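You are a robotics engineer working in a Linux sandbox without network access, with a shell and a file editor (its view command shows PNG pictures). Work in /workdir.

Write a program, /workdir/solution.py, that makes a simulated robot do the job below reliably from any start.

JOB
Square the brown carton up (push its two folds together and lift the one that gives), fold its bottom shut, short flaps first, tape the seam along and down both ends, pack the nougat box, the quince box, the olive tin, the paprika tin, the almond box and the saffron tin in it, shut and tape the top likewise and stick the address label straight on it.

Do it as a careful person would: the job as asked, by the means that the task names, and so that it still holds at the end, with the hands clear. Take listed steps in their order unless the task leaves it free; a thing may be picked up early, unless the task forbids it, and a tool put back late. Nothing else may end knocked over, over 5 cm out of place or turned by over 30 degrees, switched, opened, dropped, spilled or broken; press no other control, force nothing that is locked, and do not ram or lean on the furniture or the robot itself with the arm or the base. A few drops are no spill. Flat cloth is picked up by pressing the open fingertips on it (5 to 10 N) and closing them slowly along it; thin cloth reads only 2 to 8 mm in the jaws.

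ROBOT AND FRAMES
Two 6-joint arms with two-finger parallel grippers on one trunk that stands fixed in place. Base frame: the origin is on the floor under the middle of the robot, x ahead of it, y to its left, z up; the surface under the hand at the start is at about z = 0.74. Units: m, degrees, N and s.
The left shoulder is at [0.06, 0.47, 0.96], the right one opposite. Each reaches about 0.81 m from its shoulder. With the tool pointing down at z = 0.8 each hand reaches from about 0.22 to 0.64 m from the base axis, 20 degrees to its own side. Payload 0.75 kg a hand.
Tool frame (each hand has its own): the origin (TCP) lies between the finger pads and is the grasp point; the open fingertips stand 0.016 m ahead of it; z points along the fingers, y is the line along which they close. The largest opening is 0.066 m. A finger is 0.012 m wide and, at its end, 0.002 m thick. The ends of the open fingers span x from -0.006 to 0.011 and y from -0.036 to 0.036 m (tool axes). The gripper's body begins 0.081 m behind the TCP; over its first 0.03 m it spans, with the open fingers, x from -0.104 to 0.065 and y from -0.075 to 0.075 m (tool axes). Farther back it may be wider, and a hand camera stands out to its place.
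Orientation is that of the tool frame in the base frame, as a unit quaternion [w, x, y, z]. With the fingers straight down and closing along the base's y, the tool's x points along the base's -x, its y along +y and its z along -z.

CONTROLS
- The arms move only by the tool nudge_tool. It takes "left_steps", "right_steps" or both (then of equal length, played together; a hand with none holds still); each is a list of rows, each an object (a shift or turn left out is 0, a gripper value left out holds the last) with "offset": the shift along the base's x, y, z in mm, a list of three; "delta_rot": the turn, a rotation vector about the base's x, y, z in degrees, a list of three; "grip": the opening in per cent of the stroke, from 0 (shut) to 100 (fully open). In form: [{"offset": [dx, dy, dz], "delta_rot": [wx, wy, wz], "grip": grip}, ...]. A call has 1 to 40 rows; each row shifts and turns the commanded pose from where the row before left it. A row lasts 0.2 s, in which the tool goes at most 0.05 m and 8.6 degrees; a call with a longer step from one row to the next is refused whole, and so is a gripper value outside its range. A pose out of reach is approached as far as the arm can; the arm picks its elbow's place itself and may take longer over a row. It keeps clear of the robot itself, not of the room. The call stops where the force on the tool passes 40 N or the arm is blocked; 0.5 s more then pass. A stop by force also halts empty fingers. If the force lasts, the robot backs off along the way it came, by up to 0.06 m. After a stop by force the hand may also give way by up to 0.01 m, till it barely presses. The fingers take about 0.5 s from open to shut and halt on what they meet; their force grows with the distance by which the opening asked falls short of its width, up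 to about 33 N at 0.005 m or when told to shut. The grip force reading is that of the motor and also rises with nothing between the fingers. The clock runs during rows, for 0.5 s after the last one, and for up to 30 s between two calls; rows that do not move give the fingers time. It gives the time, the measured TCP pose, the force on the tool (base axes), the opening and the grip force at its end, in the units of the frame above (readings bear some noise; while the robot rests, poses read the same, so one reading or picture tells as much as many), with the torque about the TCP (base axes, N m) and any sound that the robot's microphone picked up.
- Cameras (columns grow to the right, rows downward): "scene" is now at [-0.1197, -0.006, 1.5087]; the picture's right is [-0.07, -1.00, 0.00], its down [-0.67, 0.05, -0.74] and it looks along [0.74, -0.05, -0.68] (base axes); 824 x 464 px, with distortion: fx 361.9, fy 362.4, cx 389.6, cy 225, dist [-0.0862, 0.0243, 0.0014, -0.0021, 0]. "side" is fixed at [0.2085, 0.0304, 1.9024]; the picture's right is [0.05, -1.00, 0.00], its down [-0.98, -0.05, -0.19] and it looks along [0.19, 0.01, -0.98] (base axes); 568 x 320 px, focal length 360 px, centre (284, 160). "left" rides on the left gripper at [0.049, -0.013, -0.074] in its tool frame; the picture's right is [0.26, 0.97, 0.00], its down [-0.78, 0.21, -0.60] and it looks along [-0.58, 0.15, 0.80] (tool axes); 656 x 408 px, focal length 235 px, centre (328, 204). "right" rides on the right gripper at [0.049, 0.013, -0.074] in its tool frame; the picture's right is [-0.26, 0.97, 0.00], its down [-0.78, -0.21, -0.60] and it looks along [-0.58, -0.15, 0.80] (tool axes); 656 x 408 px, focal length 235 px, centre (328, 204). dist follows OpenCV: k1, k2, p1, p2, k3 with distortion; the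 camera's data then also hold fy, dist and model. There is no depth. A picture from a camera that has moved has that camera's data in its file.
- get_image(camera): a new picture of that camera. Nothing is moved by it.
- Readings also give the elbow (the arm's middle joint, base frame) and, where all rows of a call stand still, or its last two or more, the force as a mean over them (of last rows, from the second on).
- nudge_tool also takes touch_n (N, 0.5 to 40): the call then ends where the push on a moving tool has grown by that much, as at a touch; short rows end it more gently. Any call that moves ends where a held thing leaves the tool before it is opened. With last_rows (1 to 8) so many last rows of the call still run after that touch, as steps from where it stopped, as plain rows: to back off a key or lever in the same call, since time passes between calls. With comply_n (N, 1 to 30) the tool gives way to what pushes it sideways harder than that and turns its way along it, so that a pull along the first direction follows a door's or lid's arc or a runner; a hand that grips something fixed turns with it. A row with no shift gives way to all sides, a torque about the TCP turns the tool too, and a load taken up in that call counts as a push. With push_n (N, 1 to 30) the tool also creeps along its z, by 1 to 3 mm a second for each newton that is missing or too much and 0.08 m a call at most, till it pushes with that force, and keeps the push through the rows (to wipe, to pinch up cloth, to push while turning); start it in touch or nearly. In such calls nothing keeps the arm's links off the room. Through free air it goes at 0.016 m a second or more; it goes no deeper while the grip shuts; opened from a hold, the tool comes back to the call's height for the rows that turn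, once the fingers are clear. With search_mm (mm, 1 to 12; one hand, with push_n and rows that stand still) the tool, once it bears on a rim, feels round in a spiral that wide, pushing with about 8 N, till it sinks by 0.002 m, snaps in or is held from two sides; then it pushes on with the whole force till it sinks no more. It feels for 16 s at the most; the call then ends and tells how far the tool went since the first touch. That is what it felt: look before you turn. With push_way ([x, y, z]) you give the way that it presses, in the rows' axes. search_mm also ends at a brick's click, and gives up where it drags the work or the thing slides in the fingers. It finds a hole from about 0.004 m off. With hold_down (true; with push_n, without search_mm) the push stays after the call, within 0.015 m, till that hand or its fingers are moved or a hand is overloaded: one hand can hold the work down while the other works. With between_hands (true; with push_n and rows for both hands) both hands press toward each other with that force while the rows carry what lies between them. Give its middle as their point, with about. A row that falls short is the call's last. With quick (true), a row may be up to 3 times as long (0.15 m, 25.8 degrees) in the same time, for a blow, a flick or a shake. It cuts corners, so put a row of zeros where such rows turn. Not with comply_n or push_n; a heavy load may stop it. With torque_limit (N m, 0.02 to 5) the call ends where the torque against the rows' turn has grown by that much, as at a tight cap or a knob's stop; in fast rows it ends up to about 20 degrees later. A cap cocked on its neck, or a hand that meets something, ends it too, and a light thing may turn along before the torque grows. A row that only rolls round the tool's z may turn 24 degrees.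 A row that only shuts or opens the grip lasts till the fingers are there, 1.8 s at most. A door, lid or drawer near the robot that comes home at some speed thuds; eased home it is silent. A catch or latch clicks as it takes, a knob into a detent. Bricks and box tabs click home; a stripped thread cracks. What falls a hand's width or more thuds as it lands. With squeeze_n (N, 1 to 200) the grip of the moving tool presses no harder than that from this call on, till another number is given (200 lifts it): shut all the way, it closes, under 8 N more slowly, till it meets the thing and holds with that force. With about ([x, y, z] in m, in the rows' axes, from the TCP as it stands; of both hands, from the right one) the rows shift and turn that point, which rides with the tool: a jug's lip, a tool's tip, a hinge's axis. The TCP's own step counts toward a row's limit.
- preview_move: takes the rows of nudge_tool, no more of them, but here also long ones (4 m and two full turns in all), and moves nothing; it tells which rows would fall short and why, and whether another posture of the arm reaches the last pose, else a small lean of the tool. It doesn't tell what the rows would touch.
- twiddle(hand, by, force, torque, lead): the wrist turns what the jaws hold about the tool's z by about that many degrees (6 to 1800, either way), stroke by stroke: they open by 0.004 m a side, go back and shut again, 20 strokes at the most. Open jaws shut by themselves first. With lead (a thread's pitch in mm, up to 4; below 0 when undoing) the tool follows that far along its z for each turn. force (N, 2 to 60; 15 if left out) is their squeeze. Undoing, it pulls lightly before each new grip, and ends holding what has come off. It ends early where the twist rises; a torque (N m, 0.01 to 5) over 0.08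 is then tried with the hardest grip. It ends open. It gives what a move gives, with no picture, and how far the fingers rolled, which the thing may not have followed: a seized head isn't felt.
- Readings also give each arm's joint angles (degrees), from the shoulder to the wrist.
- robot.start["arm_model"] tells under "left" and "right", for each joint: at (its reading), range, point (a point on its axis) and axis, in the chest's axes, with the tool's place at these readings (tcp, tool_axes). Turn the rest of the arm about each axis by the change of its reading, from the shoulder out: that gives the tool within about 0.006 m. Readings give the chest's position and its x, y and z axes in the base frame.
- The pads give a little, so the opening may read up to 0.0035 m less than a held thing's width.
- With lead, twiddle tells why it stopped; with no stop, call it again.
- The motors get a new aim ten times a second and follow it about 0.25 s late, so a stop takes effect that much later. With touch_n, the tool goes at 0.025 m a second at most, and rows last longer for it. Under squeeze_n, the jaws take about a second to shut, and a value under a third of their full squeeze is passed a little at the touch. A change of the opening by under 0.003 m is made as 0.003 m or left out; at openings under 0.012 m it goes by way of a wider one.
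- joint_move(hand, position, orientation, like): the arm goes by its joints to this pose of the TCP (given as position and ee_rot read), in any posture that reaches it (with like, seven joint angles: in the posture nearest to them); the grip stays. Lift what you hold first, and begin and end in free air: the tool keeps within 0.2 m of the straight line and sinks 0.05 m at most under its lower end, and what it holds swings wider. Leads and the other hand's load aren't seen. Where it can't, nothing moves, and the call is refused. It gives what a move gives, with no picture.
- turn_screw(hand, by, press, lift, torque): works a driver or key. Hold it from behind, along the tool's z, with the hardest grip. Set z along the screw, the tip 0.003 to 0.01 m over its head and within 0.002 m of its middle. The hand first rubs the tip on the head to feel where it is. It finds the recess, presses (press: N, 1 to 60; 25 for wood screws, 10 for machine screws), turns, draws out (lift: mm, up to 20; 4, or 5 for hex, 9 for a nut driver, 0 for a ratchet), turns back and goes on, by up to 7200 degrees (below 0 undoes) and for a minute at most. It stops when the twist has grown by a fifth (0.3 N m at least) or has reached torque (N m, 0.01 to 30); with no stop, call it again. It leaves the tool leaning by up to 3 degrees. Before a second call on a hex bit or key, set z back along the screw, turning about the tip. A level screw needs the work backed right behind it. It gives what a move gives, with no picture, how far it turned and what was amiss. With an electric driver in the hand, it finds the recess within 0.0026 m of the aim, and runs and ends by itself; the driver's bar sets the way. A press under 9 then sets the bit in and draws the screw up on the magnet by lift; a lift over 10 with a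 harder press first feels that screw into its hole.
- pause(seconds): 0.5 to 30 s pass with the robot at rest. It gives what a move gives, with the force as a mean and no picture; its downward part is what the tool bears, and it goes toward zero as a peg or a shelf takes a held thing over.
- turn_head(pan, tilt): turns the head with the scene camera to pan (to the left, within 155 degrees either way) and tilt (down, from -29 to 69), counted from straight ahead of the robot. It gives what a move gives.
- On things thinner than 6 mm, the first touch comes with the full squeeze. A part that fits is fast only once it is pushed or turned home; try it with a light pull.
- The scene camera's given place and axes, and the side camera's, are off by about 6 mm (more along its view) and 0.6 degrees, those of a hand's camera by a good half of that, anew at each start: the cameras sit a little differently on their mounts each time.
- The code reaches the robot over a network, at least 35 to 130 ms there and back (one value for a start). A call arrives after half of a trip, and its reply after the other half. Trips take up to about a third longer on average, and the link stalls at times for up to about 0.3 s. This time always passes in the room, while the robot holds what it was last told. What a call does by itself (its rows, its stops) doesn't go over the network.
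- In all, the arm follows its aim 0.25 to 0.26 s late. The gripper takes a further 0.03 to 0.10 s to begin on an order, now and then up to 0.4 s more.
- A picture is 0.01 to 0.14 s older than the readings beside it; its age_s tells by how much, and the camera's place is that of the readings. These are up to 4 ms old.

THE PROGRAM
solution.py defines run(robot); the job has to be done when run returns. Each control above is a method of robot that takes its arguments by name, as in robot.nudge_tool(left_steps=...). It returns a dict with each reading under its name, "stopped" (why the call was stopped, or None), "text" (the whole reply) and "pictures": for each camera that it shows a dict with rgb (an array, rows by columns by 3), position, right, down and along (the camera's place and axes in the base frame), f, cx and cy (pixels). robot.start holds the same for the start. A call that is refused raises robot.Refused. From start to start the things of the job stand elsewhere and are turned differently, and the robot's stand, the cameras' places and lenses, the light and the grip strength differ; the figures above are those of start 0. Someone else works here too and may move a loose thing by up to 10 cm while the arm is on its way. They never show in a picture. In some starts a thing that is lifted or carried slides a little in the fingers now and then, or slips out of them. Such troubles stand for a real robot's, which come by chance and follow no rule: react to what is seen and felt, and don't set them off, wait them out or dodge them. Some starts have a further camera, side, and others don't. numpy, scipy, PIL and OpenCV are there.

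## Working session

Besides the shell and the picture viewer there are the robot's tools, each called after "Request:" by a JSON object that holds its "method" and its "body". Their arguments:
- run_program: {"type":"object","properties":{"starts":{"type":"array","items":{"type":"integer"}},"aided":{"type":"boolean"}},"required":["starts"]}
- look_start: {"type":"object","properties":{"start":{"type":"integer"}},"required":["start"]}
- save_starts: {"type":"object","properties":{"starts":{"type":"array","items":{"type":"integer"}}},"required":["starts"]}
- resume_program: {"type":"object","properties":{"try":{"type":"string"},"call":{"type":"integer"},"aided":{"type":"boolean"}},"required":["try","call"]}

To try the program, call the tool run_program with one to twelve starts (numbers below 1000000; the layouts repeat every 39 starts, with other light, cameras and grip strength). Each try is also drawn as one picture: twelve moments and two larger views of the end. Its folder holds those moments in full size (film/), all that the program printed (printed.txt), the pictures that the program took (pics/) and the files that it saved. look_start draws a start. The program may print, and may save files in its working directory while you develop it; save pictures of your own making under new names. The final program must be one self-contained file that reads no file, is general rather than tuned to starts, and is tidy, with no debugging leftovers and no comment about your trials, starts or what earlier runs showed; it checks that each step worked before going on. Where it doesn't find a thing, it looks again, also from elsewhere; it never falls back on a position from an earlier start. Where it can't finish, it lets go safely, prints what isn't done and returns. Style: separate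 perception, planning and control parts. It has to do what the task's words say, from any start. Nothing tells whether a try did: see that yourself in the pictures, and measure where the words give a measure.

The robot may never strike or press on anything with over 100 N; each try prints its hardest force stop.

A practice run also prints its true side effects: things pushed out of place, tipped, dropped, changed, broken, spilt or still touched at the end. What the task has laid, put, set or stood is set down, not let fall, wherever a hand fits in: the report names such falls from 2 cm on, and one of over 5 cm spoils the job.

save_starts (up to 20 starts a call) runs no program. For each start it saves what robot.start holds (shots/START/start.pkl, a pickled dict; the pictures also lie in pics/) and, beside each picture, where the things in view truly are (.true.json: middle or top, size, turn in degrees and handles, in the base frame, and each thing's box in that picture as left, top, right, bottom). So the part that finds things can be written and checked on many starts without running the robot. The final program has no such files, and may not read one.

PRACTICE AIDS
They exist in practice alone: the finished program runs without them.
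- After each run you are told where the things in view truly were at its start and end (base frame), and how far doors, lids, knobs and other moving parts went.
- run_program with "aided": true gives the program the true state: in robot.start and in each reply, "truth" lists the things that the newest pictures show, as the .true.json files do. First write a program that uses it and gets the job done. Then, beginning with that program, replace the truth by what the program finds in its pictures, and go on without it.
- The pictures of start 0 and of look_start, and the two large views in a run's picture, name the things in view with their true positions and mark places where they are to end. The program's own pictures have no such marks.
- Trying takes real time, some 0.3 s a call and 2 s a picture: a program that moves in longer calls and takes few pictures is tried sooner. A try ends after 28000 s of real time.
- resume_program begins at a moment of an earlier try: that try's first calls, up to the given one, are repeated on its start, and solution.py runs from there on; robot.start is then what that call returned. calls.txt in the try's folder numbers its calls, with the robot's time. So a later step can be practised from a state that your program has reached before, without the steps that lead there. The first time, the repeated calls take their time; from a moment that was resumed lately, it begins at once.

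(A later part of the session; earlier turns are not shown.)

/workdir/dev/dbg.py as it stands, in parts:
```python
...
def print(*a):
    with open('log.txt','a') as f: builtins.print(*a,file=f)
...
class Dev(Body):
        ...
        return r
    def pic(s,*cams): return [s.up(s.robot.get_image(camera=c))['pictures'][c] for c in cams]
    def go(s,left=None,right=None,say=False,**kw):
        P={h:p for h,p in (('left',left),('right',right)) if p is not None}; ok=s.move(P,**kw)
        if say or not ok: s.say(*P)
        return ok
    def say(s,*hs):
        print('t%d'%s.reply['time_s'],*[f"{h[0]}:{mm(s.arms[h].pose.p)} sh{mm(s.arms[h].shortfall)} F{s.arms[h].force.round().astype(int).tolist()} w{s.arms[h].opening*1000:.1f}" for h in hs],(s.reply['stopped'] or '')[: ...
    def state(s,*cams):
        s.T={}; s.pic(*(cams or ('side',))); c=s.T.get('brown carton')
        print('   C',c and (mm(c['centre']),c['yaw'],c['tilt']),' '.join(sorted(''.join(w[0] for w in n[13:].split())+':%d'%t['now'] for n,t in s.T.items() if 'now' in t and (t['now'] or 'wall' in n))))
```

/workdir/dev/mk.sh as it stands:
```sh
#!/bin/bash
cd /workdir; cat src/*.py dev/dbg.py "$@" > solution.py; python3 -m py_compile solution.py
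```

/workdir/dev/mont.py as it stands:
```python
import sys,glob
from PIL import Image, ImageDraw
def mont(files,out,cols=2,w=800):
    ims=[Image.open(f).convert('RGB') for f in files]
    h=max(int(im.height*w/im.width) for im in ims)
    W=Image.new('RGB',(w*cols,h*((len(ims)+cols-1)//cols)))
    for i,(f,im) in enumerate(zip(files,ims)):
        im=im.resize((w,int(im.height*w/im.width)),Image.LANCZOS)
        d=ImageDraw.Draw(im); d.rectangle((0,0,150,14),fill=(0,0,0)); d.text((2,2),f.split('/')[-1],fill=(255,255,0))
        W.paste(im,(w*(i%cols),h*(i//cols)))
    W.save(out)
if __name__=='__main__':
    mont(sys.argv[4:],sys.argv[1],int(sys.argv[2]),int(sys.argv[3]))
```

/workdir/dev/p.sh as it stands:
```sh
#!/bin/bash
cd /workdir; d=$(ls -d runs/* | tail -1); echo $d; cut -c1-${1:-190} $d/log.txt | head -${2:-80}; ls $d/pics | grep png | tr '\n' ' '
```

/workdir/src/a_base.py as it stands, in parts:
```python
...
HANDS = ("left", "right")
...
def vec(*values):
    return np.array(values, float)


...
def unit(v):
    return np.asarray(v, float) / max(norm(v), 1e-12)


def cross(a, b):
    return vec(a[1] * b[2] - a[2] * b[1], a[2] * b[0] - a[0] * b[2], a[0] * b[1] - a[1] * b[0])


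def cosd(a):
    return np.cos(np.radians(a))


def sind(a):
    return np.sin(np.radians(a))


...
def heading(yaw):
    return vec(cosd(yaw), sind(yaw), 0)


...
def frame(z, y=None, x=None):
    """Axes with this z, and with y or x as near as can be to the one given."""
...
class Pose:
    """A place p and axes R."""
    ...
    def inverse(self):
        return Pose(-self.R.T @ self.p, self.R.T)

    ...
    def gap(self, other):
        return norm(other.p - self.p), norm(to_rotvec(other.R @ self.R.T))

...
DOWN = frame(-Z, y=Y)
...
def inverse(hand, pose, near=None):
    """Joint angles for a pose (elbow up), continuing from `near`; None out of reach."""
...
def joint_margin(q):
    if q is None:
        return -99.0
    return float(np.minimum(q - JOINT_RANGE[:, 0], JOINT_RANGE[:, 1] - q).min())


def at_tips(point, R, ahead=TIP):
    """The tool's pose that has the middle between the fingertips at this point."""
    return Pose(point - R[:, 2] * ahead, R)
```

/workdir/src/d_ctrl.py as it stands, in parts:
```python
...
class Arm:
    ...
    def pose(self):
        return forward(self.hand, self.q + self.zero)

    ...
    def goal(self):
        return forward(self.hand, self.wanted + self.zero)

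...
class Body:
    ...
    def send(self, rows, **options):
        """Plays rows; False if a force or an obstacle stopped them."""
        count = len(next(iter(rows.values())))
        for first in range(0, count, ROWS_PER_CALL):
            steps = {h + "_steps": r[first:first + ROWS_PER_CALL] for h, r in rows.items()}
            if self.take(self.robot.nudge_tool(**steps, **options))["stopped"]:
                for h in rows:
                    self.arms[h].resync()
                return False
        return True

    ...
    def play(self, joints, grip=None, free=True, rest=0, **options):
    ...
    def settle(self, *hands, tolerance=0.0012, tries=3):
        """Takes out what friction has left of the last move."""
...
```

Request:
{"method": "run_program", "body": {"starts": [17], "aided": true}}

```text
start 17: the program ran to its end; ended at 22 s after 20 calls; force stops 0; side effects: none; picture: runs/019_start17/film.png
truly, at the start (base frame, m): brown carton middle [0.406, 0.068, 0.742], turned -90.0 degrees; nougat box middle [0.415, 0.449, 0.762], turned 79.0 degrees; brown carton inside top [0.363, 0.068, 0.813], turned -90.0 degrees; quince box middle [0.484, 0.383, 0.767], turned 79.0 degrees; olive tin middle [0.503, 0.485, 0.765], turned 79.0 degrees; paprika tin middle [0.56, 0.358, 0.77], turned 79.0 degrees; almond box middle [0.582, 0.469, 0.768], turned 79.0 degrees; saffron tin middle [0.634, 0.401, 0.762], turned 79.0 degrees; address label middle [0.437, -0.415, 0.815], turned -90.0 degrees; brown carton back bottom flap middle [0.322, -0.072, 0.751], turned to 0.0 degrees (shut 90.0, open 0.0); brown carton front bottom flap middle [0.322, 0.068, 0.742], turned to 0.0 degrees (shut 90.0, open 0.0); brown carton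 left bottom flap middle [0.326, 0.103, 0.748], turned to 0.0 degrees (shut 90.0, open 0.0); brown carton back wall middle [0.405, -0.072, 0.751], turned to 178.0 degrees (shut 90.0, open 0.0); brown carton left wall middle [0.406, 0.103, 0.748], turned to 2.0 degrees (shut 90.0, open 0.0); goods board middle [0.513, 0.43, 0.745], turned 79.0 degrees; brown carton back top flap middle [0.489, -0.072, 0.751], turned to 0.0 degrees (shut 90.0, open 0.0)
truly, at the end (base frame, m): brown carton middle [0.392, 0.134, 0.742], turned -94.0 degrees; nougat box middle [0.415, 0.449, 0.762], turned 79.0 degrees; brown carton inside top [0.35, 0.137, 0.813], turned -94.0 degrees; quince box middle [0.484, 0.383, 0.767], turned 79.0 degrees; olive tin middle [0.503, 0.485, 0.765], turned 79.0 degrees; paprika tin middle [0.56, 0.358, 0.77], turned 79.0 degrees; almond box middle [0.582, 0.469, 0.768], turned 79.0 degrees; saffron tin middle [0.634, 0.401, 0.762], turned 79.0 degrees; address label middle [0.437, -0.415, 0.815], turned -90.0 degrees; brown carton right wall middle [0.381, -0.041, 0.744], turned to 2.0 degrees (shut 90.0, open 0.0); brown carton left wall middle [0.395, 0.169, 0.748], turned to 2.0 degrees (shut 90.0, open 0.0); brown carton right bottom flap middle [0.301, -0.035, 0.744], turned to -0.0 degrees (shut 90.0, open 0.0); brown carton back wall middle [0.383, -0.005, 0.751], turned to 178.0 degrees (shut 90.0, open 0.0); brown carton right top flap middle [0.461, -0.045, 0.744], turned to -0.0 degrees (shut 90.0, open 0.0); brown carton left bottom flap middle [0.315, 0.174, 0.748], turned to 0.0 degrees (shut 90.0, open 0.0); brown carton left top flap middle [0.474, 0.164, 0.748], turned to 0.0 degrees (shut 90.0, open 0.0)
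truly, parts that move: brown carton back bottom flap turns from 90 (shut) to 0 (open) degrees: 0 at the start, 0 to 0 on the way, 0 at the end; brown carton front bottom flap turns from 90 (shut) to 0 (open) degrees: 0 at the start, 0 to 0 on the way, 0 at the end; brown carton left bottom flap turns from 90 (shut) to 0 (open) degrees: 0 at the start, 0 to 0 on the way, 0 at the end; brown carton back wall turns from 90 (shut) to 0 (open) degrees: 178 at the start, 178 to 178 on the way, 178 at the end; brown carton left wall turns from 90 (shut) to 0 (open) degrees: 2 at the start, 2 to 2 on the way, 2 at the end; brown carton back top flap turns from 90 (shut) to 0 (open) degrees: 0 at the start, 0 to 0 on the way, 0 at the end; brown carton left top flap turns from 90 (shut) to 0 (open) degrees: 0 at the start, 0 to 0 on the way, 0 at the end; brown carton front top flap turns from 90 (shut) to 0 (open) degrees: 0 at the start, 0 to 0 on the way, 0 at the end
```

```bash
cd /workdir && dev/p.sh; cat runs/019*/calls.txt | tr '\n' ';' | sed 's/nudge_tool/n/g; s/get_image/g/g'
```

```text
runs/019_start17
t7 l:[407, 69, 772] sh[-1, 2, -16] F[-7, 8, 24] w66.0  
t8 l:[396, 132, 773] sh[-5, 14, -17] F[3, -6, 9] w65.0  
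   C ([392, 134, 742], -94.0, 0) lw:2
t17 l:[400, 257, 767] sh[1, -1, 0] F[0, 0, 1] w66.0 r:[374, -121, 775] sh[0, -3, -3] F[-2, -1, 1] w32.0  
   C ([392, 134, 742], -94.0, 0) bw:178 lw:2
t17 l:[399, 258, 762] sh[1, -2, 1] F[0, 0, 0] w66.0 r:[374, -120, 771] sh[0, -3, -2] F[-1, -1, 2] w32.0  
t18 l:[399, 258, 760] sh[1, -2, 1] F[0, 0, 1] w66.0 r:[374, -120, 770] sh[0, -3, -3] F[-1, -1, 2] w32.0  
t19 l:[399, 258, 758] sh[2, -2, 1] F[-2, 2, 4] w66.0 r:[374, -121, 767] sh[0, -3, -1] F[-1, -1, 1] w32.0  
t20 l:[399, 258, 758] sh[2, -2, -1] F[-6, 4, 9] w65.8 r:[374, -121, 765] sh[0, -3, -2] F[-1, -2, 1] w32.0  
t21 l:[399, 258, 758] sh[2, -2, -3] F[-6, 4, 14] w65.8 r:[374, -120, 765] sh[0, -3, -3] F[-3, -3, 5] w32.0  
t21 l:[399, 258, 757] sh[2, -3, -4] F[-10, 7, 21] w65.8 r:[375, -120, 765] sh[-1, -4, -5] F[-5, -6, 9] w32.0  
000_left.png 000_right.png 000_scene.png 000_side.png 010_side.png 011_left.png 015_side.png 022_left.png 023_right.png 1 2.6 s n;2 5.2 s n;3 6.2 s n;4 7.0 s n;5 8.8 s n;6 9.9 s n;7 11.9 s n;8 12.0 s g;9 12.1 s g;10 15.9 s n;11 17.0 s n;12 17.1 s g;13 17.9 s n;14 18.6 s n;15 19.4 s n;16 20.2 s n;17 21.0 s n;18 21.8 s n;19 21.9 s g;20 22.0 s g;
```

```bash
cd /workdir && cat >> dev/dbg.py <<'EOF'
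def cf(b):
    c=b.T['brown carton']; C=np.array(c['centre']); C[2]=0.74; u=heading(c['yaw']); return C,u,cross(Z,u)
EOF
cat > tmp/e.py <<'EOF'
def run(robot):
    b=Dev(robot); b.state(); C,u,v=cf(b)
    RL=frame(-Z*cosd(15)+u*sind(15),y=v)
    RR=frame(-Z*cosd(35)-u*sind(35),x=-v); o=RR[:,1]*0.016*np.sign(RR[2,1])
    L=at_tips(C-u*0.118+Z*0.0035,RL); Rr=at_tips(C+u*0.262+Z*0.002+o,RR)
    b.go(L+Z*0.03,Rr+Z*0.03); b.go(L+Z*0.003,Rr+Z*0.003); b.go(L,Rr,say=True)
    L=L+u*0.008; Rr=Rr-u*0.026
    b.go(L,Rr,step=0.005,free=False,say=True); b.state()
    Rr=Rr+Z*0.06-u*0.006
    b.go(L,Rr,step=0.008,free=False,say=True); b.state('side','right')
    for i in range(10):
        L=L+u*0.004; Rr=Rr+unit(-u-Z*0.15)*0.005
        ok=b.go(L,Rr,step=0.004,free=False,say=True); b.state()
        if not ok: break
    b.pic('scene','left','right')
EOF
dev/mk.sh tmp/e.py
```

```text
(no output)
```

Request:
{"method": "resume_program", "body": {"try": "019_start17", "call": 12, "aided": true}}

```text
start 17: the program ran to its end; ended at 36 s after 32 calls; force stops 0; side effects: parcel is still touched; parcel right is still touched; parcel back is still touched; parcel left is still touched; picture: runs/020_start17/film.png
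truly, at the start (base frame, m): brown carton middle [0.406, 0.068, 0.742], turned -90.0 degrees; nougat box middle [0.415, 0.449, 0.762], turned 79.0 degrees; brown carton inside top [0.363, 0.068, 0.813], turned -90.0 degrees; quince box middle [0.484, 0.383, 0.767], turned 79.0 degrees; olive tin middle [0.503, 0.485, 0.765], turned 79.0 degrees; paprika tin middle [0.56, 0.358, 0.77], turned 79.0 degrees; almond box middle [0.582, 0.469, 0.768], turned 79.0 degrees; saffron tin middle [0.634, 0.401, 0.762], turned 79.0 degrees; address label middle [0.437, -0.415, 0.815], turned -90.0 degrees; brown carton back bottom flap middle [0.322, -0.072, 0.751], turned to 0.0 degrees (shut 90.0, open 0.0); brown carton front bottom flap middle [0.322, 0.068, 0.742], turned to 0.0 degrees (shut 90.0, open 0.0); brown carton left bottom flap middle [0.326, 0.103, 0.748], turned to 0.0 degrees (shut 90.0, open 0.0); brown carton back wall middle [0.405, -0.072, 0.751], turned to 178.0 degrees (shut 90.0, open 0.0); brown carton left wall middle [0.406, 0.103, 0.748], turned to 2.0 degrees (shut 90.0, open 0.0); goods board middle [0.513, 0.43, 0.745], turned 79.0 degrees; brown carton back top flap middle [0.489, -0.072, 0.751], turned to 0.0 degrees (shut 90.0, open 0.0)
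truly, at the end (base frame, m): brown carton middle [0.399, 0.134, 0.76], turned -90.0 degrees; nougat box middle [0.415, 0.449, 0.762], turned 79.0 degrees; brown carton inside top [0.358, 0.146, 0.831], turned -90.0 degrees; quince box middle [0.484, 0.383, 0.767], turned 79.0 degrees; olive tin middle [0.503, 0.485, 0.765], turned 79.0 degrees; paprika tin middle [0.56, 0.358, 0.77], turned 79.0 degrees; almond box middle [0.582, 0.469, 0.768], turned 79.0 degrees; saffron tin middle [0.634, 0.401, 0.762], turned 79.0 degrees; address label middle [0.437, -0.415, 0.815], turned -90.0 degrees; brown carton right wall middle [0.399, -0.038, 0.791], turned to 2.0 degrees (shut 90.0, open 0.0); brown carton left wall middle [0.399, 0.17, 0.76], turned to 2.0 degrees (shut 90.0, open 0.0); brown carton back wall middle [0.399, -0.002, 0.791], turned to 178.0 degrees (shut 90.0, open 0.0); brown carton right top flap middle [0.479, -0.038, 0.79], turned to -0.0 degrees (shut 90.0, open 0.0); brown carton right bottom flap middle [0.319, -0.038, 0.792], turned to -0.0 degrees (shut 90.0, open 0.0); brown carton left top flap middle [0.479, 0.17, 0.759], turned to -0.1 degrees (shut 90.0, open 0.0); brown carton back top flap middle [0.483, -0.003, 0.79], turned to 0.0 degrees (shut 90.0, open 0.0)
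truly, parts that move: brown carton back bottom flap turns from 90 (shut) to 0 (open) degrees: 0 at the start, 0 to 0 on the way, 0 at the end; brown carton front bottom flap turns from 90 (shut) to 0 (open) degrees: 0 at the start, 0 to 0 on the way, 0 at the end; brown carton left bottom flap turns from 90 (shut) to 0 (open) degrees: 0 at the start, 0 to 0 on the way, 0 at the end; brown carton back wall turns from 90 (shut) to 0 (open) degrees: 178 at the start, 178 to 178 on the way, 178 at the end; brown carton left wall turns from 90 (shut) to 0 (open) degrees: 2 at the start, 2 to 2 on the way, 2 at the end; brown carton back top flap turns from 90 (shut) to 0 (open) degrees: 0 at the start, 0 to 0 on the way, 0 at the end; brown carton left top flap turns from 90 (shut) to 0 (open) degrees: 0 at the start, -0.1 to 0 on the way, -0.1 at the end; brown carton front top flap turns from 90 (shut) to 0 (open) degrees: 0 at the start, 0 to 0 on the way, 0 at the end
```

```bash
cd /workdir && dev/p.sh
```

```text
runs/020_start17
   C ([392, 134, 742], -94.0, 0) bw:178 lw:2
t19 l:[399, 257, 758] sh[1, -1, 1] F[-3, 3, 8] w65.8 r:[377, -123, 765] sh[-3, -1, -1] F[0, -1, 2] w32.0  
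t21 l:[401, 249, 759] sh[-1, -1, 0] F[-2, 2, 1] w66.0 r:[383, -104, 765] sh[-7, 6, 0] F[-3, -10, 9] w32.2  
   C ([392, 134, 742], -94.0, 0) bw:178 lw:2
t23 l:[401, 250, 758] sh[-1, -2, 1] F[-2, 3, 0] w66.0 r:[378, -92, 825] sh[-2, 1, 0] F[0, -2, -2] w32.2  
   C ([388, 141, 761], -94.0, 10) bw:178 lw:2 rw:2
t24 l:[401, 250, 758] sh[-1, -6, 1] F[-2, 4, 2] w66.0 r:[380, -91, 822] sh[-4, 4, 2] F[-2, -4, 0] w32.2  
   C ([389, 141, 760], -93.0, 10) bw:178 lw:2 rw:2
t26 l:[402, 245, 758] sh[-2, -5, 1] F[-2, 4, 2] w66.0 r:[381, -85, 822] sh[-4, 4, 1] F[-2, -5, 1] w32.2  
   C ([389, 136, 763], -93.0, 11) bw:178 lw:2 rw:2
t27 l:[401, 243, 758] sh[-2, -7, 1] F[-3, 5, 2] w66.0 r:[381, -82, 821] sh[-4, 5, 1] F[-3, -5, 2] w32.5  
   C ([389, 135, 764], -93.0, 12) bw:178 lw:2 rw:2
t28 l:[402, 243, 758] sh[-3, -11, 1] F[-7, 11, 10] w65.8 r:[383, -81, 818] sh[-6, 9, 3] F[-5, -12, 2] w33.5  
   C ([389, 135, 763], -93.0, 12) bw:178 lw:2 rw:2
t29 l:[402, 244, 758] sh[-4, -16, 1] F[-8, 12, 9] w65.8 r:[387, -82, 815] sh[-9, 15, 6] F[-6, -17, 4] w34.3  
   C ([391, 135, 762], -92.0, 11) bw:178 lw:2 rw:2
t30 l:[403, 243, 758] sh[-4, -19, 1] F[-8, 17, 12] w65.8 r:[391, -82, 813] sh[-12, 20, 7] F[-7, -23, 6] w34.8  
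   C ([392, 134, 762], -92.0, 11) bw:178 lw:2 rw:2
t31 l:[404, 243, 758] sh[-6, -23, 1] F[-10, 19, 15] w65.8 r:[394, -82, 811] sh[-16, 25, 8] F[-6, -26, 7] w35.4  
   C ([394, 134, 761], -91.0, 10) bw:178 lw:2 rw:2
t33 l:[405, 243, 758] sh[-7, -27, 1] F[-11, 23, 16] w65.5 r:[398, -82, 809] sh[-19, 30, 9] F[-7, -28, 8] w35.9  
   C ([395, 134, 761], -91.0, 10) bw:178 lw:2 rw:2
t34 l:[406, 243, 758] sh[-8, -32, 1] F[-13, 25, 20] w65.5 r:[403, -83, 808] sh[-24, 36, 10] F[-9, -33, 7] w36.4  
   C ([397, 134, 760], -91.0, 10) bw:178 lw:2 rw:2
t35 l:[407, 243, 758] sh[-10, -35, 1] F[-15, 27, 22] w65.5 r:[407, -83, 806] sh[-27, 41, 11] F[-8, -36, 8] w37.2  
   C ([399, 134, 760], -90.0, 10) bw:178 ltf:0 lw:2 rw:2
016_side.png 017_side.png 022_side.png 025_side.png 026_right.png 028_side.png 030_side.png 032_side.png 034_side.png 037_side.png 039_side.png 041_side.png 043_side.png 045_side.png 048_side.png 049_scene.png 050_left.png 051_right.png 
```

```bash
cd /workdir && python3 dev/mont.py tmp/a.png 2 800 runs/020_start17/pics/{050_left,051_right,049_scene,026_right}.png
```

```text
(no output)
```

View /workdir/tmp/a.png

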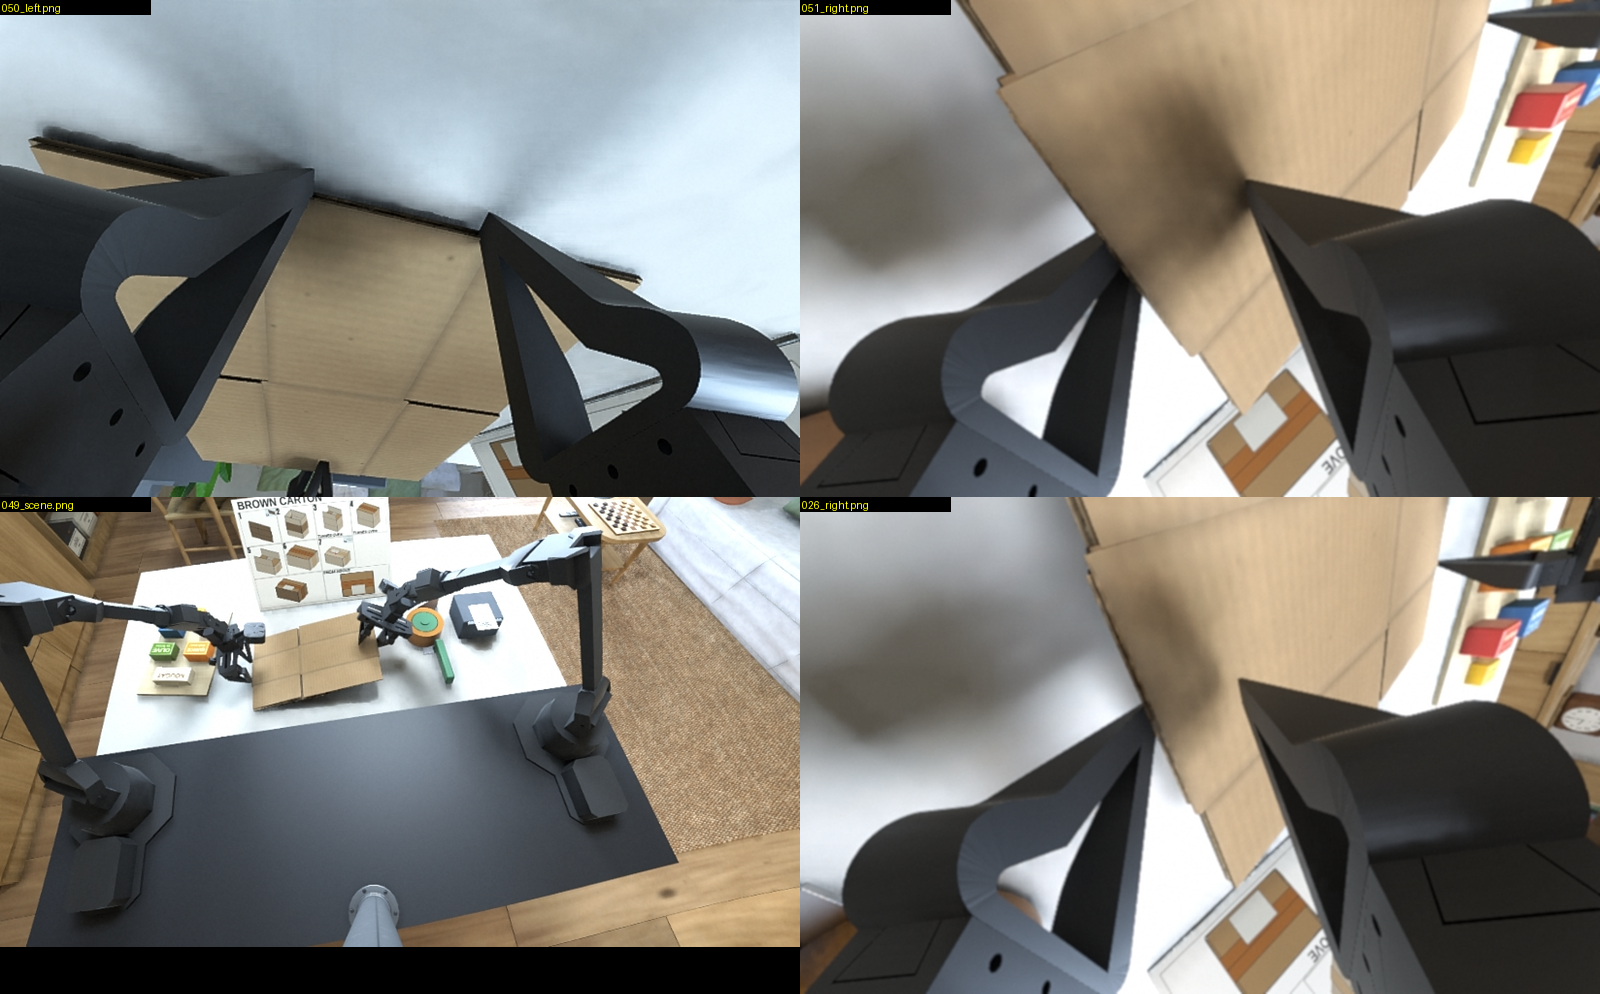

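```bash
cd /workdir && cat >> dev/dbg.py <<'EOF'
KP=[]
def kplog(b,*hs):
    for h in hs:
        a=b.arms[h]; KP.append((h,a.q.copy(),a.aim.copy(),a.wanted.copy(),a.force.copy(),a.torque.copy()))
    pickle.dump(KP,open('kp.pkl','wb'))
EOF
cat > tmp/e.py <<'EOF'
def run(robot):
    b=Dev(robot); b.state(); C,u,v=cf(b)
    RL=frame(-Z*cosd(17)+u*sind(17),y=v)
    RR=frame(-Z*cosd(20)-u*sind(20),y=-v)
    print(RL[:,0]@u,RR[:,0]@u)
    b.go(b.left.goal+Z*0.03,b.right.goal+Z*0.05)
    L=at_tips(C-u*0.118+Z*0.0035,RL); Rr=at_tips(C+u*0.260+Z*0.0075,RR)
    b.go(L+Z*0.03,Rr+Z*0.04,grip={'right':0.066}); b.go(L+Z*0.003,Rr+Z*0.003); b.go(L,Rr); b.settle('right'); b.say(*HANDS)
    L=L+u*0.010; Rr=Rr-u*0.010
    b.go(L,Rr,step=0.005,free=False,say=True); b.state('side','right')
    for i in range(3):
        L=L+u*0.005; Rr=Rr-u*0.005+Z*0.001-v*0.002
        ok=b.go(L,Rr,step=0.004,free=False,say=True); kplog(b,*HANDS)
    b.state('side','right')
    for i in range(8):
        L=L+u*0.002; Rr=Rr-u*0.002+Z*0.005-v*0.002
        ok=b.go(L,Rr,step=0.004,free=False,say=True); b.state(); kplog(b,*HANDS)
        if not ok: break
    b.pic('scene','left','right')
EOF
dev/mk.sh tmp/e.py
```

```text
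(no output)
```

Request:
{"method": "resume_program", "body": {"try": "019_start17", "call": 12, "aided": true}}

```text
start 17: the program ran to its end; ended at 40 s after 35 calls; force stops 0; side effects: parcel is still touched; parcel right is still touched; parcel back is still touched; parcel left is still touched; picture: runs/021_start17/film.png
truly, at the start (base frame, m): brown carton middle [0.406, 0.068, 0.742], turned -90.0 degrees; nougat box middle [0.415, 0.449, 0.762], turned 79.0 degrees; brown carton inside top [0.363, 0.068, 0.813], turned -90.0 degrees; quince box middle [0.484, 0.383, 0.767], turned 79.0 degrees; olive tin middle [0.503, 0.485, 0.765], turned 79.0 degrees; paprika tin middle [0.56, 0.358, 0.77], turned 79.0 degrees; almond box middle [0.582, 0.469, 0.768], turned 79.0 degrees; saffron tin middle [0.634, 0.401, 0.762], turned 79.0 degrees; address label middle [0.437, -0.415, 0.815], turned -90.0 degrees; brown carton back bottom flap middle [0.322, -0.072, 0.751], turned to 0.0 degrees (shut 90.0, open 0.0); brown carton front bottom flap middle [0.322, 0.068, 0.742], turned to 0.0 degrees (shut 90.0, open 0.0); brown carton left bottom flap middle [0.326, 0.103, 0.748], turned to 0.0 degrees (shut 90.0, open 0.0); brown carton back wall middle [0.405, -0.072, 0.751], turned to 178.0 degrees (shut 90.0, open 0.0); brown carton left wall middle [0.406, 0.103, 0.748], turned to 2.0 degrees (shut 90.0, open 0.0); goods board middle [0.513, 0.43, 0.745], turned 79.0 degrees; brown carton back top flap middle [0.489, -0.072, 0.751], turned to 0.0 degrees (shut 90.0, open 0.0)
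truly, at the end (base frame, m): brown carton middle [0.394, 0.131, 0.742], turned -95.0 degrees; nougat box middle [0.415, 0.449, 0.762], turned 79.0 degrees; brown carton inside top [0.352, 0.135, 0.813], turned -95.0 degrees; quince box middle [0.484, 0.383, 0.767], turned 79.0 degrees; olive tin middle [0.503, 0.485, 0.765], turned 79.0 degrees; paprika tin middle [0.56, 0.358, 0.77], turned 79.0 degrees; almond box middle [0.582, 0.469, 0.768], turned 79.0 degrees; saffron tin middle [0.634, 0.401, 0.762], turned 79.0 degrees; address label middle [0.437, -0.415, 0.815], turned -90.0 degrees; brown carton left wall middle [0.397, 0.17, 0.766], turned to 17.3 degrees (shut 90.0, open 0.0); brown carton right wall middle [0.38, -0.04, 0.763], turned to 17.3 degrees (shut 90.0, open 0.0); brown carton left top flap middle [0.477, 0.163, 0.766], turned to 0.0 degrees (shut 90.0, open 0.0); brown carton left bottom flap middle [0.318, 0.177, 0.766], turned to 0.0 degrees (shut 90.0, open 0.0); brown carton right bottom flap middle [0.3, -0.034, 0.763], turned to -0.0 degrees (shut 90.0, open 0.0); brown carton back wall middle [0.383, -0.002, 0.787], turned to 162.7 degrees (shut 90.0, open 0.0); brown carton right top flap middle [0.459, -0.047, 0.763], turned to -0.0 degrees (shut 90.0, open 0.0)
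truly, parts that move: brown carton back bottom flap turns from 90 (shut) to 0 (open) degrees: 0 at the start, 0 to 0 on the way, 0 at the end; brown carton front bottom flap turns from 90 (shut) to 0 (open) degrees: 0 at the start, 0 to 0 on the way, 0 at the end; brown carton left bottom flap turns from 90 (shut) to 0 (open) degrees: 0 at the start, 0 to 0 on the way, 0 at the end; brown carton back wall turns from 90 (shut) to 0 (open) degrees: 178 at the start, 162.7 to 178 on the way, 162.7 at the end; brown carton left wall turns from 90 (shut) to 0 (open) degrees: 2 at the start, 2 to 17.3 on the way, 17.3 at the end; brown carton back top flap turns from 90 (shut) to 0 (open) degrees: 0 at the start, 0 to 0 on the way, 0 at the end; brown carton right wall turns from 90 (shut) to 0 (open) degrees: 2 at the start, 2 to 17.3 on the way, 17.3 at the end; brown carton right bottom flap turns from 90 (shut) to 0 (open) degrees: -0 at the start, -0 to -0 on the way, -0 at the end
```

```bash
cd /workdir && dev/p.sh
```

```text
runs/021_start17
   C ([392, 134, 742], -94.0, 0) bw:178 lw:2 rw:2
-0.9563047559630355 0.9396926207859084
t26 l:[399, 259, 758] sh[1, -2, 0] F[-4, 2, 7] w65.5 r:[374, -130, 764] sh[-1, -1, -1] F[1, 0, -2] w66.0  
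t27 l:[403, 246, 759] sh[-3, 0, 0] F[-3, 2, 1] w66.0 r:[375, -121, 762] sh[0, 0, 1] F[-2, -2, 1] w66.0  
   C ([392, 134, 742], -94.0, 0) bw:178 lw:2 rw:2
t28 l:[404, 244, 759] sh[-4, -2, 0] F[-4, 3, 2] w66.0 r:[374, -119, 762] sh[-1, 3, 1] F[-3, -3, 1] w66.0  
t29 l:[404, 243, 758] sh[-5, -7, 0] F[-4, 5, 3] w66.0 r:[374, -119, 761] sh[-3, 8, 3] F[-2, -6, 2] w66.0  
t30 l:[405, 243, 759] sh[-6, -12, 0] F[-4, 10, 4] w66.0 r:[375, -118, 761] sh[-6, 13, 5] F[-2, -10, 1] w66.0  
   C ([393, 133, 742], -94.0, 0) bw:178 lw:2 rw:2
t31 l:[405, 243, 758] sh[-6, -14, 1] F[-6, 11, 10] w66.0 r:[375, -118, 765] sh[-8, 15, 6] F[0, -9, -3] w66.0  
   C ([393, 133, 743], -94.0, 0) bw:178 lw:2 rw:2
t32 l:[405, 243, 758] sh[-6, -16, 0] F[-7, 15, 10] w66.0 r:[374, -118, 769] sh[-8, 17, 7] F[0, -10, -3] w66.0  
   C ([393, 133, 744], -94.0, 1) bw:178 lw:2 rw:2
t33 l:[405, 243, 758] sh[-7, -18, 1] F[-8, 15, 12] w66.0 r:[374, -118, 774] sh[-10, 19, 7] F[1, -11, -3] w66.0  
   C ([393, 133, 745], -94.0, 2) bw:178 lw:2 rw:2
t35 l:[405, 243, 758] sh[-7, -20, 1] F[-9, 16, 12] w65.8 r:[374, -117, 778] sh[-12, 20, 7] F[-1, -11, -3] w66.0  
   C ([393, 133, 747], -94.0, 3) bw:178 lw:2 rw:2
t36 l:[405, 243, 758] sh[-7, -22, 1] F[-10, 18, 16] w65.5 r:[373, -117, 783] sh[-13, 22, 7] F[-1, -13, -3] w65.8  
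   C ([393, 133, 748], -94.0, 3) bw:178 lw:2 rw:2
t37 l:[405, 243, 758] sh[-8, -24, 1] F[-10, 19, 14] w65.5 r:[373, -117, 786] sh[-15, 24, 9] F[1, -14, -1] w66.0  
   C ([393, 133, 747], -94.0, 3) bw:175 lw:4 rw:4
t38 l:[406, 243, 758] sh[-8, -26, 1] F[-13, 22, 16] w64.5 r:[371, -114, 792] sh[-15, 23, 8] F[1, -14, -1] w65.8  
   C ([394, 132, 742], -95.0, 0) bw:165 lw:14 rw:14
t39 l:[406, 243, 758] sh[-8, -28, 1] F[-13, 23, 18] w64.2 r:[370, -112, 799] sh[-16, 24, 6] F[0, -13, 1] w65.8  
   C ([394, 131, 742], -95.0, 0) bw:162 lw:17 rw:17
017_side.png 018_side.png 028_side.png 029_right.png 034_side.png 035_right.png 037_side.png 039_side.png 042_side.png 044_side.png 046_side.png 048_side.png 050_side.png 053_side.png 054_scene.png 055_left.png 056_right.png 
```

```bash
cd /workdir && tail -8 runs/021_start17/calls.txt | tr '\n' ';' ; cat > tmp/e.py <<'EOF'
def run(robot):
    b=Dev(robot); b.state(); C,u,v=cf(b)
    RR=b.right.pose.R; p0=b.right.pose.p; L=b.left.pose
    arc=lambda th: 0.14*(u*cosd(th)+Z*sind(th))
    def to(th,pre=0.0,**k): return b.go(right=Pose(p0+arc(th)-arc(17)-u*pre,RR),step=0.006,free=False,**k)
    b.go(left=L-u*0.005,free=False)
    for th in (25,35,45,55): to(th,-0.01,say=True); b.state()
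    b.go(right=b.right.goal+u*0.05-Z*0.0,step=0.006,free=False,say=True); b.state()
    robot.pause(seconds=5); b.state(); robot.pause(seconds=20); b.state('side','scene')
EOF
dev/mk.sh tmp/e.py
```

```text
40 37.2 s get_image;41 38.2 s nudge_tool;42 38.3 s get_image;43 39.3 s nudge_tool;44 39.4 s get_image;45 39.5 s get_image;46 39.6 s get_image;47 39.7 s get_image;
```

Request:
{"method": "resume_program", "body": {"try": "021_start17", "call": 31, "aided": true}}

```text
start 17: the program ran to its end; ended at 69 s after 17 calls; force stops 0; side effects: parcel left is still touched; picture: runs/022_start17/film.png
truly, at the start (base frame, m): brown carton middle [0.406, 0.068, 0.742], turned -90.0 degrees; nougat box middle [0.415, 0.449, 0.762], turned 79.0 degrees; brown carton inside top [0.363, 0.068, 0.813], turned -90.0 degrees; quince box middle [0.484, 0.383, 0.767], turned 79.0 degrees; olive tin middle [0.503, 0.485, 0.765], turned 79.0 degrees; paprika tin middle [0.56, 0.358, 0.77], turned 79.0 degrees; almond box middle [0.582, 0.469, 0.768], turned 79.0 degrees; saffron tin middle [0.634, 0.401, 0.762], turned 79.0 degrees; address label middle [0.437, -0.415, 0.815], turned -90.0 degrees; brown carton back bottom flap middle [0.322, -0.072, 0.751], turned to 0.0 degrees (shut 90.0, open 0.0); brown carton front bottom flap middle [0.322, 0.068, 0.742], turned to 0.0 degrees (shut 90.0, open 0.0); brown carton left bottom flap middle [0.326, 0.103, 0.748], turned to 0.0 degrees (shut 90.0, open 0.0); brown carton back wall middle [0.405, -0.072, 0.751], turned to 178.0 degrees (shut 90.0, open 0.0); brown carton left wall middle [0.406, 0.103, 0.748], turned to 2.0 degrees (shut 90.0, open 0.0); goods board middle [0.513, 0.43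, 0.745], turned 79.0 degrees; brown carton back top flap middle [0.489, -0.072, 0.751], turned to 0.0 degrees (shut 90.0, open 0.0)
truly, at the end (base frame, m): brown carton middle [0.392, 0.122, 0.742], turned -94.0 degrees; nougat box middle [0.415, 0.449, 0.762], turned 79.0 degrees; brown carton inside top [0.35, 0.125, 0.813], turned -94.0 degrees; quince box middle [0.484, 0.383, 0.767], turned 79.0 degrees; olive tin middle [0.503, 0.485, 0.765], turned 79.0 degrees; paprika tin middle [0.56, 0.358, 0.77], turned 79.0 degrees; almond box middle [0.582, 0.469, 0.768], turned 79.0 degrees; saffron tin middle [0.634, 0.401, 0.762], turned 79.0 degrees; address label middle [0.437, -0.415, 0.815], turned -90.0 degrees; brown carton left wall middle [0.395, 0.16, 0.764], turned to 15.3 degrees (shut 90.0, open 0.0); brown carton left top flap middle [0.475, 0.155, 0.764], turned to -0.0 degrees (shut 90.0, open 0.0); brown carton left bottom flap middle [0.315, 0.165, 0.764], turned to 0.0 degrees (shut 90.0, open 0.0); brown carton right wall middle [0.381, -0.051, 0.76], turned to 15.3 degrees (shut 90.0, open 0.0); brown carton back wall middle [0.384, -0.013, 0.783], turned to 164.7 degrees (shut 90.0, open 0.0); brown carton right bottom flap middle [0.302, -0.046, 0.76], turned to -0.1 degrees (shut 90.0, open 0.0); brown carton back bottom flap middle [0.3, -0.007, 0.783], turned to 0.0 degrees (shut 90.0, open 0.0)
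truly, parts that move: brown carton back bottom flap turns from 90 (shut) to 0 (open) degrees: 0 at the start, 0 to 0 on the way, 0 at the end; brown carton front bottom flap turns from 90 (shut) to 0 (open) degrees: 0 at the start, 0 to 0 on the way, 0 at the end; brown carton left bottom flap turns from 90 (shut) to 0 (open) degrees: 0 at the start, 0 to 0 on the way, 0 at the end; brown carton back wall turns from 90 (shut) to 0 (open) degrees: 178 at the start, 128.9 to 178 on the way, 164.7 at the end; brown carton left wall turns from 90 (shut) to 0 (open) degrees: 2 at the start, 2 to 51.2 on the way, 15.3 at the end; brown carton back top flap turns from 90 (shut) to 0 (open) degrees: 0 at the start, 0 to 0 on the way, 0 at the end; brown carton right wall turns from 90 (shut) to 0 (open) degrees: 2 at the start, 2 to 51.1 on the way, 15.3 at the end; brown carton right bottom flap turns from 90 (shut) to 0 (open) degrees: -0 at the start, -0.1 to -0 on the way, -0.1 at the end
```

```bash
cd /workdir && dev/p.sh
```

```text
runs/022_start17
   C ([393, 133, 744], -94.0, 1) bw:178 lw:2 rw:2
t34 r:[376, -116, 797] sh[-3, -5, -10] F[2, -6, -1] w66.0  
   C ([394, 134, 752], -94.0, 6) bw:178 lw:2 rw:2
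t36 r:[380, -103, 821] sh[-5, -6, -13] F[-1, -11, 1] w66.0  
   C ([394, 134, 742], -94.0, 0) bw:153 lw:26 rw:26
t38 r:[385, -88, 846] sh[-9, -5, -20] F[-1, -13, 5] w66.0  
   C ([396, 134, 742], -93.0, 0) bw:141 lw:38 rw:38
t40 r:[387, -67, 867] sh[-10, -8, -25] F[-5, -17, 14] w66.0  
   C ([396, 134, 742], -93.0, 0) bw:128 lw:51 rw:51
t42 r:[367, -102, 858] sh[7, -22, -16] F[2, 3, 0] w66.0  
   C ([392, 123, 742], -93.0, 0) bw:164 lw:15 rbf:0 rw:15
   C ([392, 123, 742], -93.0, 0) bw:164 lw:15 rbf:0 rw:15
   C ([392, 122, 742], -94.0, 0) bw:164 lw:15 rbf:0 rw:15
040_side.png 044_side.png 046_side.png 048_side.png 051_side.png 053_side.png 056_side.png 059_side.png 060_scene.png 
```

```bash
cd /workdir && cat >> dev/dbg.py <<'EOF'
CAMR={h:np.array([[.26*s,.97,0],[-.78,.21*s,-.6],[-.58,.15*s,.8]]).T for h,s in (('left',1),('right',-1))}
def look_at(b,h,target,eye):
    """tool pose with the camera at eye, target in the upper middle of the picture; best roll for the joints"""
    best=None; d=unit(target-eye); s=1 if h=='left' else -1; q0=b.arms[h].q
    a=unit(CAMR[h]@vec(0,-0.35,1))
    for roll in range(0,360,15):
        R=frame(d,x=heading(roll)+Z*0.01)@frame(a,x=X).T; P=Pose(eye-R@vec(.049,-.013*s,-.074),R); q=inverse(h,P)
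        if joint_margin(q)>3 and q[4]>15 and (P@vec(0,0,.016))[2]>0.80 and (P@vec(-.104,0,-.09))[2]>0.84:
            c=abs(q[3])+0.5*abs(q[5])
            if best is None or c<best[0]: best=(c,P)
    return best and best[1]
def jgo(b,h,P,**k):
    a=b.arms[h]; q=inverse(h,P)-a.zero; n=int(np.ceil(max(np.abs(q-a.wanted).max()/7,a.goal.gap(P)[0]/0.035,1)))
    return b.play({h:[a.wanted+(q-a.wanted)*(i+1)/n for i in range(n)]},**k)
SHOTS=[]
def shot(b,h):
    p=b.pic(h)[0]; SHOTS.append((h,b.arms[h].q.copy(),p)); pickle.dump(SHOTS,open('shots.pkl','wb')); return p
EOF
cat > tmp/e.py <<'EOF'
def run(robot):
    b=Dev(robot); b.state(); g=b.T['green tape gun']; print(g); G=np.array(g['centre'])
    b.go(b.left.goal+Z*0.12,b.right.goal+Z*0.12,grip={'right':0.066}); b.go(Pose([.33,.35,1.0],DOWN))
    for t,e in (((0.13,-0.04,0),(0.12,-0.04,0.15)),((0.0,0,0),(0,0,0.2)),((-0.08,-0.01,0),(-0.08,-0.01,0.16)),((0.11,-0.04,0),(0.06,-0.14,0.16)),((0.12,-0.04,0),(0.06,0.05,0.14)),((0.12,-0.04,0),(0.19,-0.04,0.15))):
        P=look_at(b,'right',G+t,G+e)
        if P is None: print('none',t); continue
        jgo(b,'right',b.right.goal+Z*0.03); jgo(b,'right',P+Z*0.03); jgo(b,'right',P,rest=1); b.say('right'); shot(b,'right')
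EOF
dev/mk.sh tmp/e.py
```

```text
(no output)
```

Request:
{"method": "resume_program", "body": {"try": "019_start17", "call": 12, "aided": true}}

```text
start 17: the program crashed; ended at 17 s after 1 calls; force stops 0; side effects: none; picture: runs/023_start17/film.png
truly, at the start (base frame, m): brown carton middle [0.406, 0.068, 0.742], turned -90.0 degrees; nougat box middle [0.415, 0.449, 0.762], turned 79.0 degrees; brown carton inside top [0.363, 0.068, 0.813], turned -90.0 degrees; quince box middle [0.484, 0.383, 0.767], turned 79.0 degrees; olive tin middle [0.503, 0.485, 0.765], turned 79.0 degrees; paprika tin middle [0.56, 0.358, 0.77], turned 79.0 degrees; almond box middle [0.582, 0.469, 0.768], turned 79.0 degrees; saffron tin middle [0.634, 0.401, 0.762], turned 79.0 degrees; address label middle [0.437, -0.415, 0.815], turned -90.0 degrees; brown carton back bottom flap middle [0.322, -0.072, 0.751], turned to 0.0 degrees (shut 90.0, open 0.0); brown carton front bottom flap middle [0.322, 0.068, 0.742], turned to 0.0 degrees (shut 90.0, open 0.0); brown carton left bottom flap middle [0.326, 0.103, 0.748], turned to 0.0 degrees (shut 90.0, open 0.0); brown carton back wall middle [0.405, -0.072, 0.751], turned to 178.0 degrees (shut 90.0, open 0.0); brown carton left wall middle [0.406, 0.103, 0.748], turned to 2.0 degrees (shut 90.0, open 0.0); goods board middle [0.513, 0.43, 0.745], turned 79.0 degrees; brown carton back top flap middle [0.489, -0.072, 0.751], turned to 0.0 degrees (shut 90.0, open 0.0)
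truly, at the end (base frame, m): brown carton middle [0.392, 0.134, 0.742], turned -94.0 degrees; nougat box middle [0.415, 0.449, 0.762], turned 79.0 degrees; brown carton inside top [0.35, 0.137, 0.813], turned -94.0 degrees; quince box middle [0.484, 0.383, 0.767], turned 79.0 degrees; olive tin middle [0.503, 0.485, 0.765], turned 79.0 degrees; paprika tin middle [0.56, 0.358, 0.77], turned 79.0 degrees; almond box middle [0.582, 0.469, 0.768], turned 79.0 degrees; saffron tin middle [0.634, 0.401, 0.762], turned 79.0 degrees; address label middle [0.437, -0.415, 0.815], turned -90.0 degrees; brown carton right wall middle [0.381, -0.041, 0.744], turned to 2.0 degrees (shut 90.0, open 0.0); brown carton left wall middle [0.395, 0.169, 0.748], turned to 2.0 degrees (shut 90.0, open 0.0); brown carton right bottom flap middle [0.301, -0.035, 0.744], turned to -0.0 degrees (shut 90.0, open 0.0); brown carton back wall middle [0.383, -0.005, 0.751], turned to 178.0 degrees (shut 90.0, open 0.0); brown carton left bottom flap middle [0.315, 0.174, 0.748], turned to 0.0 degrees (shut 90.0, open 0.0); brown carton right top flap middle [0.461, -0.045, 0.744], turned to -0.0 degrees (shut 90.0, open 0.0); brown carton left top flap middle [0.474, 0.164, 0.748], turned to 0.0 degrees (shut 90.0, open 0.0)
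truly, parts that move: brown carton back bottom flap turns from 90 (shut) to 0 (open) degrees: 0 at the start, 0 to 0 on the way, 0 at the end; brown carton front bottom flap turns from 90 (shut) to 0 (open) degrees: 0 at the start, 0 to 0 on the way, 0 at the end; brown carton left bottom flap turns from 90 (shut) to 0 (open) degrees: 0 at the start, 0 to 0 on the way, 0 at the end; brown carton back wall turns from 90 (shut) to 0 (open) degrees: 178 at the start, 178 to 178 on the way, 178 at the end; brown carton left wall turns from 90 (shut) to 0 (open) degrees: 2 at the start, 2 to 2 on the way, 2 at the end; brown carton back top flap turns from 90 (shut) to 0 (open) degrees: 0 at the start, 0 to 0 on the way, 0 at the end; brown carton right wall turns from 90 (shut) to 0 (open) degrees: 2 at the start, 2 to 2 on the way, 2 at the end; brown carton right bottom flap turns from 90 (shut) to 0 (open) degrees: -0 at the start, -0 to -0 on the way, -0 at the end
Traceback (most recent call last):
  File "solution.py", line 397, in run
    b=Dev(robot); b.state(); g=b.T['green tape gun']; print(g); G=np.array(g['centre'])
                               ~~~^^^^^^^^^^^^^^^^^^
KeyError: 'green tape gun'
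```

```bash
cd /workdir && dev/p.sh 400; d=$(ls -d runs/* | tail -1); python3 dev/mont.py tmp/a.png 2 800 $(ls $d/pics/*right.png | tail -6)
```

```text
runs/023_start17
   C ([392, 134, 742], -94.0, 0) bw:178 lw:2 rw:2
017_side.png 018_side.png ls: cannot access 'runs/023_start17/pics/*right.png': No such file or directory
Traceback (most recent call last):
  File "/workdir/dev/mont.py", line 13, in <module>
    mont(sys.argv[4:],sys.argv[1],int(sys.argv[2]),int(sys.argv[3]))
    ~~~~^^^^^^^^^^^^^^^^^^^^^^^^^^^^^^^^^^^^^^^^^^^^^^^^^^^^^^^^^^^^
  File "/workdir/dev/mont.py", line 5, in mont
    h=max(int(im.height*w/im.width) for im in ims)
ValueError: max() iterable argument is empty
```

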